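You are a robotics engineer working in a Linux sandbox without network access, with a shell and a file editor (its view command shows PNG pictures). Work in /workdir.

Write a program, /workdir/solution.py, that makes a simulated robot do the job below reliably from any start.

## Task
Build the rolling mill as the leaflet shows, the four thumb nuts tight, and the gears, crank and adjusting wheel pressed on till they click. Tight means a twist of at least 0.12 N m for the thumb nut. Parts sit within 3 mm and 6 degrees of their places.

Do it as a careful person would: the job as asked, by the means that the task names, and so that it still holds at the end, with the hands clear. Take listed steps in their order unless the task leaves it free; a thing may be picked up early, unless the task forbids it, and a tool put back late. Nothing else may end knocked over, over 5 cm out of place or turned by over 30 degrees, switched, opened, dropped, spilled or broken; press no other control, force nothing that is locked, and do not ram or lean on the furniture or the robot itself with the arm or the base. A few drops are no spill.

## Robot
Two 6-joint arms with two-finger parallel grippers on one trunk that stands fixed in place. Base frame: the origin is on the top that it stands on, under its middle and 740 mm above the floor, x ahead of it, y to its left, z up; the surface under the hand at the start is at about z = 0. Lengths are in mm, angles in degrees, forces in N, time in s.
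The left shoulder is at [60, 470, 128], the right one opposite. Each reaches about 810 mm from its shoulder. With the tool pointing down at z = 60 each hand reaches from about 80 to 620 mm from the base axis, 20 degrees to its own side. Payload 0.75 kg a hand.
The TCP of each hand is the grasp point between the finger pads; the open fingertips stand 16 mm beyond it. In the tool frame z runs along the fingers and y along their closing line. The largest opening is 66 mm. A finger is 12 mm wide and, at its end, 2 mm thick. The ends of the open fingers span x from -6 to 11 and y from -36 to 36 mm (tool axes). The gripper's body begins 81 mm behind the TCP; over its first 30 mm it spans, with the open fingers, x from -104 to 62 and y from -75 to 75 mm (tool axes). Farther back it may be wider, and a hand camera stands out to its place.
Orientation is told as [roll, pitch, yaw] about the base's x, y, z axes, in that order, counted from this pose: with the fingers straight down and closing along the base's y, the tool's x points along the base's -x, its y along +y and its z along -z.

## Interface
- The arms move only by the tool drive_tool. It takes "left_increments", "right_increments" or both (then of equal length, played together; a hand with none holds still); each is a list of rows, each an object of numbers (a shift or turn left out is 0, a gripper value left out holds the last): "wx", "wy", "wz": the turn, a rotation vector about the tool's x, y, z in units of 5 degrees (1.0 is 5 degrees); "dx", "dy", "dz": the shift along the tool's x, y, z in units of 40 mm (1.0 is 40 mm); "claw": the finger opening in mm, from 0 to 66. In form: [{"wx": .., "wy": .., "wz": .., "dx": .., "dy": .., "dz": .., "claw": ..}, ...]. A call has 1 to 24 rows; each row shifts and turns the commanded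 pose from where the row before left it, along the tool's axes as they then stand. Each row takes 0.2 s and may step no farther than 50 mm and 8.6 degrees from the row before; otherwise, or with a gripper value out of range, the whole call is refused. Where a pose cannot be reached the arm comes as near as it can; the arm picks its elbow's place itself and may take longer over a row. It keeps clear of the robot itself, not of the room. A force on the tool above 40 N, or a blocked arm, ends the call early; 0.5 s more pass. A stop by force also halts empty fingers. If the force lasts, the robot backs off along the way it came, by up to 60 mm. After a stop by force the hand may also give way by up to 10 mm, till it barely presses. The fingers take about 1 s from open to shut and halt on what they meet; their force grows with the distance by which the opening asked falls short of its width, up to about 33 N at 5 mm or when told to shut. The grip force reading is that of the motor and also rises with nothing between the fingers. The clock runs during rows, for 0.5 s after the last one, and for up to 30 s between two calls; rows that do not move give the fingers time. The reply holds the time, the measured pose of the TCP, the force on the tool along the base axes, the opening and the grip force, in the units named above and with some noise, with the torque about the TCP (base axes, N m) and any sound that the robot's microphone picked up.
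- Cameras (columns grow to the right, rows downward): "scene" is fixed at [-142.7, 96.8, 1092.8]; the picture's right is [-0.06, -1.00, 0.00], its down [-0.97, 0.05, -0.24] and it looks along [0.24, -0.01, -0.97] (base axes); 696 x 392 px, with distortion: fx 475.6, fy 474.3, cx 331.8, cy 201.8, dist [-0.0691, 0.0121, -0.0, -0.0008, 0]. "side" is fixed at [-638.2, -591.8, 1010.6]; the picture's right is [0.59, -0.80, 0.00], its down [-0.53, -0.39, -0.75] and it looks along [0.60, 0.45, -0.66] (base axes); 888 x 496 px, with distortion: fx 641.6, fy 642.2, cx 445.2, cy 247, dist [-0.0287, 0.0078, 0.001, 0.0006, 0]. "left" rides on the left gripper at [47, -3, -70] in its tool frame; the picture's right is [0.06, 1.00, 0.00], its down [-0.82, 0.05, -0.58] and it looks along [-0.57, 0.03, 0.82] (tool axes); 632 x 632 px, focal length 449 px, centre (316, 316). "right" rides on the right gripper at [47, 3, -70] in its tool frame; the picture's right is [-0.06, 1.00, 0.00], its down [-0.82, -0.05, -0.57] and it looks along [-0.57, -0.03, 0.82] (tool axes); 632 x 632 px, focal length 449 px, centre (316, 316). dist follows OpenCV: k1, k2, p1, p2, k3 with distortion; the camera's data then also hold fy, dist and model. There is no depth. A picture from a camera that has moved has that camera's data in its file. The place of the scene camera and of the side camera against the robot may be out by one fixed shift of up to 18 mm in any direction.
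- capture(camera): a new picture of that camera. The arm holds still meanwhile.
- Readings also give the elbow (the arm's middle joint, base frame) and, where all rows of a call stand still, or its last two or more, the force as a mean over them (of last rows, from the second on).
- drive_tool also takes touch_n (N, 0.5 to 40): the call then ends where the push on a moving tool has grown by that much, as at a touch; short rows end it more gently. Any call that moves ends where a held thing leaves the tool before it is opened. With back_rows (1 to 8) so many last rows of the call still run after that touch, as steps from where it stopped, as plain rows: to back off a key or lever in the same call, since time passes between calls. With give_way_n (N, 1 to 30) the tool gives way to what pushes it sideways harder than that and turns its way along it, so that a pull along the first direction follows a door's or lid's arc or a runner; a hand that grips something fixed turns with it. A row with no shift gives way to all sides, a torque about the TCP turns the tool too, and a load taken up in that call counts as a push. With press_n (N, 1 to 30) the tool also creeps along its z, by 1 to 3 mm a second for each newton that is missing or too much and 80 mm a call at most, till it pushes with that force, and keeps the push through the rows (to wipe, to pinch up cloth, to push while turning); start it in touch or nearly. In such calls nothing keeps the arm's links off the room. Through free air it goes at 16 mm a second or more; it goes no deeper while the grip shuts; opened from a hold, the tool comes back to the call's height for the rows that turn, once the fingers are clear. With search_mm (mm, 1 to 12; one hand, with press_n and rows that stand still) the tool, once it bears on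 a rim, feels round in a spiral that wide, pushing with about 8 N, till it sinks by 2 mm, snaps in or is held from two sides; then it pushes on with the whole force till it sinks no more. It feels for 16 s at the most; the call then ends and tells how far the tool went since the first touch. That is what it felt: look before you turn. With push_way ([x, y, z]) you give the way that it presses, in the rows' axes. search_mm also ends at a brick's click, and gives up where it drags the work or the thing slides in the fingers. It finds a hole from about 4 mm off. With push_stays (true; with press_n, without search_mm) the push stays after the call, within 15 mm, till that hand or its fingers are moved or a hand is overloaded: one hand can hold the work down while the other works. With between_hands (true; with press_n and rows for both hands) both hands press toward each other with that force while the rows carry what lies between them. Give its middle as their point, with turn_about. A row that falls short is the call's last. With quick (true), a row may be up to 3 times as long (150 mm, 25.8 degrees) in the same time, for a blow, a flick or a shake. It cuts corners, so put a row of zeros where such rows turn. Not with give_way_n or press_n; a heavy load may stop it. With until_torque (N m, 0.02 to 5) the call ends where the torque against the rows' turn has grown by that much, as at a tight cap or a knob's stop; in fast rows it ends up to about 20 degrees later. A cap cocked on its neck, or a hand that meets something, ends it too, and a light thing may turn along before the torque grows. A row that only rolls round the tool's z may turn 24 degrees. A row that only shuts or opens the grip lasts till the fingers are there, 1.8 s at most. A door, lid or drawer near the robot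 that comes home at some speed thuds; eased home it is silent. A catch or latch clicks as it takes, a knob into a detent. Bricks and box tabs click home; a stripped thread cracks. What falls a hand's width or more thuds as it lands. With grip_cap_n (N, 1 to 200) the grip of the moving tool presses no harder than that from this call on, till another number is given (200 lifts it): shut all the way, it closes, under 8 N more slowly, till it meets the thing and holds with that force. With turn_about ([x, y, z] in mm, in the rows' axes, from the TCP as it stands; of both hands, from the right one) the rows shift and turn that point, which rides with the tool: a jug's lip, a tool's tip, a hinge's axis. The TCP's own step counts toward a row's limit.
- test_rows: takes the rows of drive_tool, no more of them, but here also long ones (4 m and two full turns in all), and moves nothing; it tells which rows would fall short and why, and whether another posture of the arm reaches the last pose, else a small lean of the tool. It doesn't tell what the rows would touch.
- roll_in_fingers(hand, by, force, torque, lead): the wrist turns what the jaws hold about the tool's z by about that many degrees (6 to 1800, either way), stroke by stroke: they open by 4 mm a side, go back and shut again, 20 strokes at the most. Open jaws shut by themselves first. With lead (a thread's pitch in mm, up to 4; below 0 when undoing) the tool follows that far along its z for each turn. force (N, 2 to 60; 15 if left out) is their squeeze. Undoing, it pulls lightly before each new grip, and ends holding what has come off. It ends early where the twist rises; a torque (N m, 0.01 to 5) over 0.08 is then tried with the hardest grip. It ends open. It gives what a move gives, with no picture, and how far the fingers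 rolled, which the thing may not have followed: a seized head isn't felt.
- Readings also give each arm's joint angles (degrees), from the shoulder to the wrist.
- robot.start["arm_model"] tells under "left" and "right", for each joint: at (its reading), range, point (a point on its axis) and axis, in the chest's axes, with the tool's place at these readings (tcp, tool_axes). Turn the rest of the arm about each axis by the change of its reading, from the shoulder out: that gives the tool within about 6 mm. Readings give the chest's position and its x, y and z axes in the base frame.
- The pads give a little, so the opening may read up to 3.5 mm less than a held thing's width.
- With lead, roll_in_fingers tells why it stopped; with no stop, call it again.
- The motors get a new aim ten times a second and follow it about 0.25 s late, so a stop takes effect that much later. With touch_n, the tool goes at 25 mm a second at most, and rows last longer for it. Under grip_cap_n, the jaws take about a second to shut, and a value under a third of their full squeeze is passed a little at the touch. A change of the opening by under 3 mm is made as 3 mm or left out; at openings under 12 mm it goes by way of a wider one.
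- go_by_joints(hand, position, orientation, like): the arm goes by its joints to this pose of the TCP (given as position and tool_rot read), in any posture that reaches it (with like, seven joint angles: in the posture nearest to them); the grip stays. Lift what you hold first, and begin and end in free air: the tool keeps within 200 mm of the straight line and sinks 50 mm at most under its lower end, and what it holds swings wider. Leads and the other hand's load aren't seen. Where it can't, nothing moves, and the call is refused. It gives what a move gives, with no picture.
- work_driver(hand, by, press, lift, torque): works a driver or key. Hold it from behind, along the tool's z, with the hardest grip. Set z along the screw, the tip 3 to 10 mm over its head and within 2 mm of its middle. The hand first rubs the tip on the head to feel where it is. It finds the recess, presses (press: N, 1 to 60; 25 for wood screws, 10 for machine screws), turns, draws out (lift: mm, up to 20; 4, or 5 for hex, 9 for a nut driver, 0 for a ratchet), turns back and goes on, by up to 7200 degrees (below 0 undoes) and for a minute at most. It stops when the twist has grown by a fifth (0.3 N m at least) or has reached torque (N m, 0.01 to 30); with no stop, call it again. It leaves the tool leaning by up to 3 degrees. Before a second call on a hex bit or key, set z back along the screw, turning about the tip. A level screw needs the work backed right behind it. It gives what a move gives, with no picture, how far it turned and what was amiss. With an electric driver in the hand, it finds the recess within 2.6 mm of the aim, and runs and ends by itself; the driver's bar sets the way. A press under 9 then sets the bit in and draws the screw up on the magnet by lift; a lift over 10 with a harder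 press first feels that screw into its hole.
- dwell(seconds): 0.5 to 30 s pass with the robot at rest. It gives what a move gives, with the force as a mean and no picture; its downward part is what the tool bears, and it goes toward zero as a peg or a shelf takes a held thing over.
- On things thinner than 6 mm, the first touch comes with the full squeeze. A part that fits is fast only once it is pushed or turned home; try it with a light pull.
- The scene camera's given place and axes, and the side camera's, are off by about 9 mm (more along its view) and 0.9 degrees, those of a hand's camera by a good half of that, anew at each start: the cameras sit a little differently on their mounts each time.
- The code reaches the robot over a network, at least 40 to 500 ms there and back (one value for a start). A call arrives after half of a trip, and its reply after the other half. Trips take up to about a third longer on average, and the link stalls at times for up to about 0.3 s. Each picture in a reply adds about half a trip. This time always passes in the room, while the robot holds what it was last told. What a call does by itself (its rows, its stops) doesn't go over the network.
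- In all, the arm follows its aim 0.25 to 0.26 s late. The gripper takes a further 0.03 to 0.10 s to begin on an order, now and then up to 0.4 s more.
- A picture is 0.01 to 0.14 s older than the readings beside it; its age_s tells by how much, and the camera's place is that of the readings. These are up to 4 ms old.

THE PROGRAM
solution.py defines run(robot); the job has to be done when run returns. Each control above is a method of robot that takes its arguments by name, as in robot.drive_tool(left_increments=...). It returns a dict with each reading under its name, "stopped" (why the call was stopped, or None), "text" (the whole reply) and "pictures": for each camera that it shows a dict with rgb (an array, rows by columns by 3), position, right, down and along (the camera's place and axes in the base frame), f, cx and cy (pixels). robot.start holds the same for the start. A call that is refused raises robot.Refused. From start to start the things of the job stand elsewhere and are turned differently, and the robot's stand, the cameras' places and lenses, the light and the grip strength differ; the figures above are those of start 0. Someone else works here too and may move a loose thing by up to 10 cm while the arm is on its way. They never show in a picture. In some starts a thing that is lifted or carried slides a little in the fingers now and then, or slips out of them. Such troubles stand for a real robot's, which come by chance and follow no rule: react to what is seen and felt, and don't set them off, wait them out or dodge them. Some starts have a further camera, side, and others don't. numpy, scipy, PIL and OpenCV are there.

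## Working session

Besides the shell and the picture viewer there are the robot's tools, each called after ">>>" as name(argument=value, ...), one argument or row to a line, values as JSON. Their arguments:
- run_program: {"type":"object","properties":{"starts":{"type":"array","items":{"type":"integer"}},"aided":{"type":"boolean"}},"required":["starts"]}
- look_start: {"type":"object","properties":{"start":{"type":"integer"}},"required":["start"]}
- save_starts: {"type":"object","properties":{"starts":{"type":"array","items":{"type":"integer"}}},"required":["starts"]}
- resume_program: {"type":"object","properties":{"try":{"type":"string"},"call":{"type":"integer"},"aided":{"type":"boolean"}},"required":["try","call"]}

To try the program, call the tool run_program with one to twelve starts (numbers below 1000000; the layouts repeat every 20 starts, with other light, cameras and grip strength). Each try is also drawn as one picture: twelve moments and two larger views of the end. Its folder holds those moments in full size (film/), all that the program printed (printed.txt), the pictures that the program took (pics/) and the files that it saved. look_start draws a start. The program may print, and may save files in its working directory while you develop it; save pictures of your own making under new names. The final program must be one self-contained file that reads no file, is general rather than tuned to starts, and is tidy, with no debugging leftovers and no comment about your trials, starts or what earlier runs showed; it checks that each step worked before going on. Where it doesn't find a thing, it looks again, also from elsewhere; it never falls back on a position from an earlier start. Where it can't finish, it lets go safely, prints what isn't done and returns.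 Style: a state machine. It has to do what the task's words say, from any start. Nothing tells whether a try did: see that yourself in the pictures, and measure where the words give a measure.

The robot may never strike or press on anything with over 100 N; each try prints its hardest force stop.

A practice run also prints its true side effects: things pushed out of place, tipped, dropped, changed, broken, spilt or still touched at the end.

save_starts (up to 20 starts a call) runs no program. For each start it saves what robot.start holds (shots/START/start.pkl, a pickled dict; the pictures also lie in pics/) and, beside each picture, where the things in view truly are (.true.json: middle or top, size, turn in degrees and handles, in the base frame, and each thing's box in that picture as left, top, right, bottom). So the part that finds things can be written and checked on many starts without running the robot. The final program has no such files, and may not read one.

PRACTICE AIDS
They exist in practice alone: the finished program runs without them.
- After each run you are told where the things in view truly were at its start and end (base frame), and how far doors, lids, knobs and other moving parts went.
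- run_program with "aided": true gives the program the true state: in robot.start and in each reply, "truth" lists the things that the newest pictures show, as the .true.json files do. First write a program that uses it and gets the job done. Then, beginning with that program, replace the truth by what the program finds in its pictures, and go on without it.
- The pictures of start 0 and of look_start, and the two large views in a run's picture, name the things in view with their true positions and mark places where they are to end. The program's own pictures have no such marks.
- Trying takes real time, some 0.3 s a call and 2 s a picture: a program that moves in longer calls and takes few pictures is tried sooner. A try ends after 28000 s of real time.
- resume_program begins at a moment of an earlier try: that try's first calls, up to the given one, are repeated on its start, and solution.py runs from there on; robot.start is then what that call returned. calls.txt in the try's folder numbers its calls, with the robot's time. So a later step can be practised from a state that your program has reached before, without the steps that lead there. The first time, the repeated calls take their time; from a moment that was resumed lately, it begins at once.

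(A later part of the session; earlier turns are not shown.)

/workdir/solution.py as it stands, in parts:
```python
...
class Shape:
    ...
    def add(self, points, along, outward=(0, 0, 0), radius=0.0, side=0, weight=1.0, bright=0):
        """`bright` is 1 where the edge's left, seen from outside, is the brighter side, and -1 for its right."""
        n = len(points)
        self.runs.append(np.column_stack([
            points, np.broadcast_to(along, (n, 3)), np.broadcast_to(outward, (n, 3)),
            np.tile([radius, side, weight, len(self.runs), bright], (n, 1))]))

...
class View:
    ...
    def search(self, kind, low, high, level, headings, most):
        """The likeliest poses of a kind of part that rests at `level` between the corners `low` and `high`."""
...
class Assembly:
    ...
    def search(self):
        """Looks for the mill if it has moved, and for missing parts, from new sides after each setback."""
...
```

```bash
cd /workdir && python3 - <<'EOF'
import ast,re,collections
s=open('solution.py').read(); t=ast.parse(s)
words=collections.Counter(re.findall(r'[A-Za-z_]\w*',s))
defs=set()
for n in ast.walk(t):
    if isinstance(n,(ast.FunctionDef,ast.ClassDef)):
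        defs.add(n.name)
        if isinstance(n,ast.FunctionDef):
            body=' '.join(ast.unparse(b) for b in n.body)
            for a in n.args.args:
                if a.arg!='self' and not re.search(r'\b'+a.arg+r'\b',body): print('unused arg',n.name,a.arg)
    if isinstance(n,ast.Name) and isinstance(n.ctx,ast.Store): defs.add(n.id)
    if isinstance(n,ast.Attribute) and isinstance(n.ctx,ast.Store): defs.add(n.attr)
    if isinstance(n,(ast.Import,ast.ImportFrom)): defs|={a.asname or a.name for a in n.names}
print('once:',[d for d in defs if words[d]<2])
print('maxlen',max(map(len,s.splitlines())),len(s.splitlines()))
for i,l in enumerate(s.splitlines(),1):
    if re.search(r'open\(|truth|DBG|pickle|print\(|import ',l) or re.search(r'#.*(start|tri(al|ed)|run\b)',l): print(i,l[:150])
EOF
cat src/00_head.py src/60_hand.py
```

```text
once: []
maxlen 134 2305
9 import contextlib
10 import dataclasses
11 import functools
12 import itertools
14 import cv2
15 import numpy as np
16 from scipy.sparse.csgraph import dijkstra
17 from scipy.spatial.transform import Rotation
1790                 print(f"Setback in {state.__name__}: {setback}")
2231         print("The rolling mill is built.")
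2300         print("Not done: " + ", ".join(left) if left else "The rolling mill is built, but the arm is not parked.")
"""Builds the rolling mill of the leaflet with two soft-jointed arms.

Every thing is found by fitting its edges in the hand cameras' pictures.  One Kalman filter holds
the things' poses together with the errors of the arms and cameras, so each part is aimed at its
place as the hand that holds it sees both.  A state machine takes the leaflet's steps in order and
checks each before the next.  Lengths are in mm, angles in degrees, forces in N.
"""

import contextlib
import dataclasses
import functools
import itertools

import cv2
import numpy as np
from scipy.sparse.csgraph import dijkstra
from scipy.spatial.transform import Rotation


# ---------------------------------------------------------------- one arm with its gripper and camera

LENS = shift(47, 0, -70) @ turn(Y, -35.1) @ turn(Z, 90)
LENS_SKEW = 3.43
MOUNT_DOUBT = spread(4, 4, 7, 0.5, 0.5, 0.5)
SLACK_DOUBT = spread(0.5, 0.5, 0.5, 0.12, 0.12, 0.12)
FINGERTIP, PAD = 17.0, 3.0
# A finger's corners: far side at the root, both ends of the tip, and the outer edge that faces the camera.
FINGER = np.array([(-23.6, 6.2, -44), (-1.1, -0.1, 17.6), (7.6, -0.1, 17.6), (8.7, 1.9, 17.6), (15, 15.8, -14)])
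# Balls (middle and radius) that cover a finger's wide root, and the gripper's body with its camera.
ROOT = np.array([(x, radius, z, radius) for far, z, radius in ((-8, -30, 11), (-11, -55, 16), (-15, -76, 20)) for x in (far, 7)])
BODY = np.array([(x, y, -98, 20) for x in (-18, 8) for y in range(-58, 59, 29)]
                + [(0, 0, -135, 40), (0, 0, -170, 38), (0, 0, -205, 45), (-55, 0, -118, 26), (-88, 0, -118, 30),
                   (49, 0, -72, 14)])
HAND_WEIGHT = 4.6
HELD_UP, BLOCKED = 12.0, 18.0  # N
FAR_SHORT = 16.0
LEAST_PLAY = np.array([0.23, 0.12, 0.1, 0.08, 0.1, 0.25])


class Setback(Exception):
    """A step did not go as planned."""


def finger_corners(width):
    return [(FINGER + [0, width / 2, 0]) * [1, side, 1] for side in (-1, 1)]


class Hand:
    """Moves an arm so that its true pose, not just its command, gets where it is wanted."""

    def __init__(self, robot, side, belief):
        self.robot, self.side = robot, side
        sign = 1 if side == "right" else -1
        self.joints = Joints(belief, sign)
        self.tool = Node(belief, self.joints, np.eye(4), SLACK_DOUBT)
        self.camera = Node(belief, self.tool, turn(Z, sign * LENS_SKEW) @ LENS, MOUNT_DOUBT)
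        self.held = None
        self.heard = ""
        self.mounted, self.acuity = False, 1.0
        self.note(robot.start)
        self.last_look = self.joints.read
        # A joint is commanded beyond where it is wanted: by its sag, by the `slack` of its friction, by a learned `lead`.
        self.slack, self.lead = np.zeros(6), np.zeros(6)
        self.rest()

    def note(self, reply):
        """Takes in the readings of a reply."""
        angles = np.delete(reply[self.side + "_joint angles"], 2)
        pose = shift(*reply[self.side + "_position"])
        pose[:3, :3] = Rotation.from_euler("xyz", reply[self.side + "_tool_rot"], degrees=True).as_matrix()
        self.joints.read = self.refined(angles, pose @ DOWNWARD)
        self.width = reply[self.side + "_grip_width"]
        self.felt = np.array(reply[self.side + "_wrist_force"])
        self.twist = -np.array(reply[self.side + "_wrist_torque"]) @ (pose @ DOWNWARD)[:3, 2]
        self.listen(reply)
        return reply

    def listen(self, reply):
        self.heard += "".join(line for line in reply["text"].splitlines() if "heard" in line)

    @property
    def clicked(self):
        return "snap" in self.heard or "click" in self.heard

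    def refined(self, angles, pose):
        """Joint readings, made as fine as the reading of the tool's pose."""
        now = self.joints.place(angles)
        scale = np.array([1, 1, 1, 2, 2, 2])
        rates = scale[:, None] * (carried(inverse(now)) @ self.joints.screws(angles))
        return angles + np.linalg.solve(rates.T @ rates + 0.02 * np.eye(6), rates.T @ (scale * to_twist(inverse(now) @ pose)))

    def posture(self, pose, like=None):
        """The readings at which the tool truly has a pose; None where it can't get there."""
        target = pose @ inverse(self.tool.local)
        angles = self.joints.solve(target, False)
        if angles is None:
            return None
        if like is not None:
            angles = self.joints.nearest(target, like)
        elif abs(angles[3]) > 90:
            angles = self.joints.solve(target, True)
        angles = angles - self.joints.local
        free = np.all((angles > JOINT_RANGE[0] + 3) & (angles < JOINT_RANGE[1] - 3)) and angles[2] > 22
        return angles if free else None

    def pose_at(self, posture):
        return self.joints.place(posture + self.joints.local) @ self.tool.local

    def hull(self, width=None):
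        """Balls (middle and radius, in the tool's axes) that cover the hand and what it holds."""
        width, points = self.width if width is None else width, []
        roots = [(ROOT + [0, width / 2, 0, 0]) * [1, side, 1, 1] for side in (-1, 1)]
        for corners in finger_corners(width):
            points += [np.linspace(corners[a], corners[b], 6) for a, b in ((1, 0), (3, 4))]
        if self.held is not None:
            edges = self.held.kind.shape.table[:, :3]
            points.append(apply(self.held.local, edges[::len(edges) // 40]))
        points = np.vstack(points)
        return np.vstack([BODY, *roots, np.column_stack([points, np.ones(len(points))])])

    def sag(self, posture):
        weight = 0 if self.held is None else self.held.kind.weight
        return self.joints.yielding(posture, -HAND_WEIGHT * Z, 100) + self.joints.yielding(posture, -weight * Z - self.force)

    def play(self, posture):
        """How far each joint's command may stray before the joint follows it."""
        return LEAST_PLAY + 0.6 * np.abs(self.joints.yielding(posture, -HAND_WEIGHT * Z, 100))

    def rest(self):
        """Where the command is no longer known, takes it to be the one that holds the arm as it stands."""
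        self.wanted, self.force, self.adrift = self.joints.read, np.zeros(3), True
        self.aim = self.joints.place(self.wanted - self.sag(self.wanted) + self.slack + self.lead)

    def resume(self):
        """Lifts the arm a little by an order that is not relative, so that its command is known again."""
        angles = self.posture(raised(self.tool.pose, 8), self.joints.read)
        if angles is None:
            angles = self.joints.read
        slack = np.clip(angles - self.joints.read, -self.play(angles), self.play(angles))
        command = angles - self.sag(angles) + slack
        aim = self.joints.place(command)
        orientation = Rotation.from_matrix((aim @ DOWNWARD)[:3, :3]).as_euler("xyz", degrees=True)
        with contextlib.suppress(self.robot.Refused):
            self.note(self.robot.go_by_joints(hand=self.side, position=aim[:3, 3].tolist(),
                                              orientation=orientation.tolist(), like=np.insert(command, 2, 0).tolist()))
            self.aim, self.wanted, self.slack, self.lead, self.adrift = aim, angles, slack, np.zeros(6), False
            self.catch_up()

    def send(self, rows, **options):
        """Plays rows, and tells why they were cut short, if they were."""
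        for first in range(0, len(rows), 24):
            reply = self.note(self.robot.drive_tool(**{self.side + "_increments": rows[first:first + 24]}, **options))
            if reply["stopped"] or "out of reach" in reply["text"]:
                self.rest()
                return reply["stopped"] or "out of reach"
        return None

    def drive(self, rows):
        stop = self.send(rows)
        if stop:
            raise Setback(f"the {self.side} arm was stopped: {stop}")

    @property
    def rolled(self):
        return self.joints.sign * self.joints.read[5]

    def roll(self, angle, pace, **options):
        """Rolls the hand round what is between its pads, so many degrees a row."""
        count = int(abs(angle) / pace) + 1
        stop = self.send([{"wz": float(angle) / count / 5}] * count, turn_about=[PAD, 0, 0], **options)
        self.rest()
        return stop

    def rows_to(self, posture):
        """The rows that command the arm on to a posture."""
        self.wanted = posture
        aim = self.joints.place(posture - self.sag(posture) + self.slack + self.lead)
        gap, angle = apart(self.aim, aim)
        count = int(max(gap / 49, angle / 8.4)) + 1
        rows = []
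        for pose in [between(self.aim, aim, (k + 1) / count) for k in range(count)]:
            twist = to_twist(inverse(self.aim) @ pose) / [40, 40, 40, 5, 5, 5]
            rows.append(dict(zip(("dx", "dy", "dz", "wx", "wy", "wz"), twist.tolist())))
            self.aim = pose
        return rows

    def steer(self, postures, claw=None, learn=1.0):
        """Plays a path, and learns a share of how far the joints trail at its end."""
        rows = []
        for posture in postures:
            play = self.play(posture)
            self.slack = np.clip(self.slack + 2 * (posture - self.wanted), -play, play)
            rows += self.rows_to(posture)
        if claw is not None:
            rows[0]["claw"] = float(claw)
        self.drive(rows + [{}])
        if learn and apart(self.pose_at(self.wanted), self.tool.pose)[0] > FAR_SHORT:
            raise self.blocked()
        self.catch_up(learn)

    def blocked(self):
        self.relax()
        return Setback(f"something is in the {self.side} hand's way")

    def settle(self):
        """Waits for the hand, which drifts on unread for a while after the wrist has been nearly straight."""
        self.note(self.robot.dwell(seconds=3.5))
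        self.catch_up()

    def catch_up(self, share=1.0):
        trail = share * (self.wanted - self.joints.read)
        self.lead, self.wanted = np.clip(self.lead + trail, -4, 4), self.wanted - trail

    def follow(self, poses, learn=1.0):
        postures = [self.wanted]
        for pose in poses:
            postures.append(self.posture(pose, postures[-1]))
            if postures[-1] is None:
                raise Setback(f"a pose is out of the {self.side} arm's reach")
        self.steer(postures[1:], learn=learn)

    def glide(self, goal, step=15, learn=1.0):
        """Goes straight to a pose."""
        start = self.pose_at(self.wanted)
        gap, angle = apart(start, goal)
        count = int(max(gap / step, angle / 6)) + 1
        self.follow([between(start, goal, (k + 1) / count) for k in range(count)], learn)

    def retreat(self, move):
        """Draws the hand back by a shift, as nearly straight as the joints allow."""
        start, postures = self.joints.place(self.wanted), [self.wanted]
        for share in np.linspace(0, 1, int(size(move) / 6) + 2)[1:]:
            angles = self.joints.nearest(shift(*share * move) @ start, postures[-1])
            if angles is not None:
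                postures.append(np.clip(angles, JOINT_RANGE[0] + 3, JOINT_RANGE[1] - 3))
        self.steer(postures, learn=0)

    def creep(self, goals):
        """Steps through poses in free air.  The joints stick at rest, so only a steady advance homes in on a line."""
        for goal in goals:
            self.glide(goal, learn=0.6)
            if -self.felt @ goal[:3, 2] > BLOCKED:
                raise self.blocked()

    def feed(self, goal, way, lag=np.inf):
        """Goes to a pose along a direction, in touch with a guide, till it is there, is held up, or trails by `lag`."""
        left = (goal - self.pose_at(self.wanted))[:3, 3] @ way
        for step in itertools.chain((2.5, 2.5, 5), itertools.repeat(12)):
            left -= np.clip(left - 1, 2.5, min(step, lag))
            self.glide(shift(*-left * way) @ goal, step=4, learn=0)
            short = (goal - self.tool.pose)[:3, 3] @ way
            if -self.felt @ way > HELD_UP or short < 1 or short > left + lag or left < -9:
                return

    def bear(self, force, posture=None):
        """Presses with a force, in a posture or else where it has got to."""
        before, rows = self.force, []
        for self.force in np.linspace(before, force, 4)[1:]:
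            rows += self.rows_to(self.joints.read if posture is None else posture)
        self.drive(rows + [{}, {}])

    def relax(self):
        self.bear(np.zeros(3))

    def grip(self, width):
        self.drive([{"claw": float(width)}, {}])

    def photo(self):
        """A picture of this hand's camera, and the joint readings that go with it."""
        reply = self.robot.capture(camera=self.side)
        self.listen(reply)
        picture = reply["pictures"][self.side]
        pose = shift(*picture["position"])
        pose[:3, :3] = Rotation.from_matrix(np.column_stack([picture[way] for way in ("right", "down", "along")])).as_matrix()
        self.joints.read = self.refined(self.joints.read, pose @ inverse(turn(Z, self.joints.sign * LENS_SKEW) @ LENS))
        return picture, self.joints.read

    def view(self, picture, read):
        """A picture as a view from where the camera is believed to have been, with the fingers masked."""
        kept = np.exp(-np.abs(read - self.last_look).sum() / 80)
        self.joints.read = self.last_look = read
        self.tool.local = from_twist(kept * to_twist(self.tool.local))
        self.tool.fade(kept, (1 - kept ** 2) * SLACK_DOUBT)
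        view = View(picture, self.camera.pose, self.acuity)
        for corners, side in zip(finger_corners(self.width), (-1, 1)):
            outline = view.project(apply(self.tool.pose, np.vstack([corners, corners[-1] + [0, side * 80, 0]])))
            below = [[outline[-1, 0], 1500], outline[0] + 3 * (outline[0] - outline[1])]
            polygon = np.vstack([outline, below]).astype(np.int32)
            cv2.fillPoly(view.blind, [polygon], 1)
            cv2.polylines(view.blind, [polygon], True, 1, 9)
        return view

    def find_mount(self, picture):
        """Learns from the outline of the open fingers how the camera sits on the gripper."""
        fingers = Shape(2.0)
        for corners in finger_corners(self.width):
            for a, b in ((0, 1), (1, 2), (3, 4)):
                fingers.line(corners[a], corners[b])
        view = View(picture, self.camera.pose)
        _, known, noise = self.tool.belief.relation(self.camera, self.tool)
        starts = [self.tool.pose @ shift(*offset) for offset in itertools.product((-9, 0, 9), repeat=3)]
        rough = max((view.locate(fingers, start, 0.5 * (known + noise)) for start in starts), key=lambda fit: fit.score)
        fit = view.fit(fingers, self.tool.pose, known + noise, rough.pose, (1.5, 1, 1, 0.8))
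        self.mounted = fit.score > 0.68
        if self.mounted:
            self.tool.belief.learn(self.camera, self.tool, fit)
```

```bash
cd /workdir && sleep 20; cat /tmp/o0.txt; ps aux | grep t_flip | head -2; cat dev/t_flip.py | head -30; cat dev/hooks.py | grep -n "^def \|^@wrap\|^class " | cut -c1-100; cat dev/x_run.py
```

```text
5 left place [330.2 440.   14.3] tilt 178 lean 2 q [  6.1   1.1 132.7   0.3  48.2   5.9] 2.7s
   lies tilt 180
   pick righting True w 21 lean 36
5 left place [323.7 437.7  12.1] tilt 98 lean 46 q [ 32.6  -6.8 161.5  80.3 -35.4 -35.9] 2.3s
   lies tilt 90
   pick righting True w 21 lean 42
5 left place [329.8 439.9   0.4] tilt 2 lean 46 q [ 32.7  -5.6 161.7  78.4 -35.7 -33.4] 2.6s
   lies tilt 0
   pick righting False w 21 lean 0
5 right place [ 330.2 -440.    14.3] tilt 178 lean 2 q [  6.1   1.1 132.7   0.3  48.2   5.9] 2.8s
   lies tilt 180
   pick righting True w 21 lean 36
5 right place [ 323.7 -437.7   12.1] tilt 98 lean 46 q [ 32.6  -6.8 161.5  80.3 -35.4 -35.9] 2.5s
   lies tilt 90
   pick righting True w 21 lean 42
5 right place [ 329.8 -439.9    0.4] tilt 2 lean 46 q [ 32.7  -5.6 161.7  78.4 -35.7 -33.4] 2.8s
   lies tilt 0
   pick righting False w 21 lean 0
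agent    15945  0.0  0.0   4320  2668 ?        S    08:48   0:00 grep t_flip
import sys
src=open('/workdir/dev/mock.py').read().rsplit("if __name__",1)[0]; exec(src)
for n in map(int,sys.argv[1:]):
  for first in (9,11):
    r=Robot(n); M=r.m=Assembly(r); b=M.bench; NOTES=[]; M.state='park'
    for k,T in layout(n): b.things.append(Thing(b.belief,k)); b.things[-1].local=T
    b.frame=[t for t in b.things if t.kind is FRAME][0]
    for h in b.hands.values(): b.park(h)
    M.steps=M.steps[first:]; M.hand=h=b.hands[M.step.side]
    p=b.loose(NUT)[0]
    for q in b.loose(NUT)[1:]: b.things.remove(q)
    M.part=p; h.held=p; M.grip=Grip(HOLDS[NUT].grips()[0],21); p.attach(h.tool,inverse(M.grip.pose),BETWEEN_VIEWS); M.origin=np.eye(4)
    M.carry(); M.turn_over()
    for k in range(4):
        t0=time.time(); M.set_upright(); T=M.origin@inverse(p.local)
        print(n,h.side,'place',M.origin[:3,3],'tilt %.0f'%tilt_of(M.origin),'lean %.0f'%(180-tilt_of(T)),'q',h.posture(T),'%.1fs'%(time.time()-t0))
        h.held=None; p.attach(None,shift(*M.origin[:2,3])@toppled(NUT,M.origin),BETWEEN_VIEWS); print('   lies tilt %.0f'%tilt_of(p.pose))
        M.part,M.grip=M.best_pick(h); print('   pick righting',M.grip.righting,'w',M.grip.width,'lean %.0f'%(180-tilt_of(p.pose@M.grip.pose)))
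        M.tried.append(p.pose@M.grip.pose)
        if not M.grip.righting: break
        h.held=p; p.attach(h.tool,inverse(M.grip.pose),BETWEEN_VIEWS)
5:def log(*a):
7:class Spy:
20:def flush_view():
29:def mark(v,shape,pose):
33:def wrap(cls,name):
37:@wrap(Hand,'view')
38:def _(old,self,*a):
40:@wrap(View,'locate')
41:def _(old,self,shape,prior,doubt):
43:@wrap(Bench,'sight')
44:def _(old,self,view,hand,thing,*a,**k):
51:@wrap(Bench,'place')
52:def _(old,self,hand,t,fit,*a,**k):
55:@wrap(Hand,'roll')
56:def _(old,self,*a,**k):
59:def tips(m): return apply(inverse(m.bench.frame.pose@m.seat)@m.hand.tool.pose,np.array([PAD,0,FIN
60:@wrap(Hand,'bear')
61:def _(old,self,f,*a):
63:@wrap(Hand,'creep')
64:def _(old,self,goals,*a,**k):
70:@wrap(Bench,'travel')
71:def _(old,self,hand,goal,*a,**k):
73:def dev_run(robot,main):
78:@wrap(Hand,'drive')
79:def _(old,self,*a,**k):
85:@wrap(Hand,'feed')
86:def _(old,self,goal,*a,**k):
91:@wrap(Hand,'grip')
92:def _(old,self,w):
95:def _shared():
98:def save_state(m,name):
114:def load_state(robot,data):
132:def _state(name):
147:def machine(robot,prepare=None):
154:def _centre(kind,pose):
156:def versus(kind,pose):
163:def agree(views,kind,pose):
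167:@wrap(Bench,'examine')
168:def _(old,self,first,hand,kind,guess):
176:@wrap(Bench,'forget')
177:def _(old,self,t):
180:@wrap(Bench,'find_trays')
181:def _(old,self,v):
184:@wrap(Assembly,'best_pick')
185:def _(old,m,hand):
def run(robot): dev_run(robot,machine)
```

```bash
cd /workdir && for d in runs/037_* runs/039_*; do f=$(ls -tr $d/pics/*.png | head -1); echo $d first $(date -r $f +%H:%M) last $(date -r $d/printed.txt +%H:%M) calls $(wc -l < $d/calls.txt) $(tail -1 $d/calls.txt | cut -c1-30); done; ls -ld --time-style=+%H:%M src_037 src_039; cp -r src src_final; cp solution.py solution_final.py; python3 -c "import ast;ast.parse(open('solution.py').read())"; tail -5 solution.py
```

```text
runs/037_start100 first 00:00 last 07:04 calls 1298 1298 2002.5 s drive_tool
runs/037_start101 first 00:00 last 07:09 calls 1286 1286 2018.7 s drive_tool
runs/037_start103 first 00:00 last 07:10 calls 1252 1252 2151.3 s drive_tool
runs/037_start104 first 00:00 last 07:15 calls 1388 1388 2185.8 s drive_tool
runs/037_start105 first 00:00 last 06:08 calls 252 252 526.1 s drive_tool
runs/037_start106 first 00:00 last 07:34 calls 1480 1480 3427.8 s drive_tool
runs/037_start107 first 00:00 last 07:03 calls 1223 1223 1887.1 s drive_tool
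runs/037_start108 first 00:00 last 07:23 calls 1399 1399 2404.9 s drive_tool
runs/037_start110 first 00:00 last 07:13 calls 1353 1353 2179.2 s drive_tool
runs/037_start112 first 00:00 last 07:08 calls 1293 1293 2080.6 s drive_tool
runs/037_start115 first 00:00 last 07:09 calls 1315 1315 2124.1 s drive_tool
runs/037_start118 first 00:00 last 07:08 calls 1245 1245 2097.2 s drive_tool
runs/039_start105 first 00:00 last 08:14 calls 430 430 676.3 s dwell
runs/039_start108 first 00:00 last 08:09 calls 364 364 580.5 s dwell
runs/039_start121 first 00:00 last 08:08 calls 388 388 581.5 s dwell
runs/039_start122 first 00:00 last 08:37 calls 354 354 1570.8 s drive_tool
runs/039_start124 first 00:00 last 08:12 calls 187 187 640.0 s drive_tool
runs/039_start126 first 00:00 last 08:30 calls 289 289 1302.8 s drive_tool
runs/039_start127 first 00:00 last 08:34 calls 281 281 1427.0 s drive_tool
runs/039_start130 first 00:00 last 08:13 calls 436 436 699.5 s dwell
runs/039_start131 first 00:00 last 08:22 calls 274 274 1026.2 s drive_tool
runs/039_start133 first 00:00 last 08:09 calls 369 369 622.3 s drive_tool
runs/039_start134 first 00:00 last 08:04 calls 147 147 368.0 s drive_tool
runs/039_start136 first 00:00 last 08:13 calls 426 426 667.6 s drive_tool
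drwxr-xr-x 2 agent agent 4096 05:52 src_037
drwxr-xr-x 2 agent agent 4096 08:41 src_039


def run(robot):
    assembly = Assembly(robot)
    assembly.run(assembly.survey)
```

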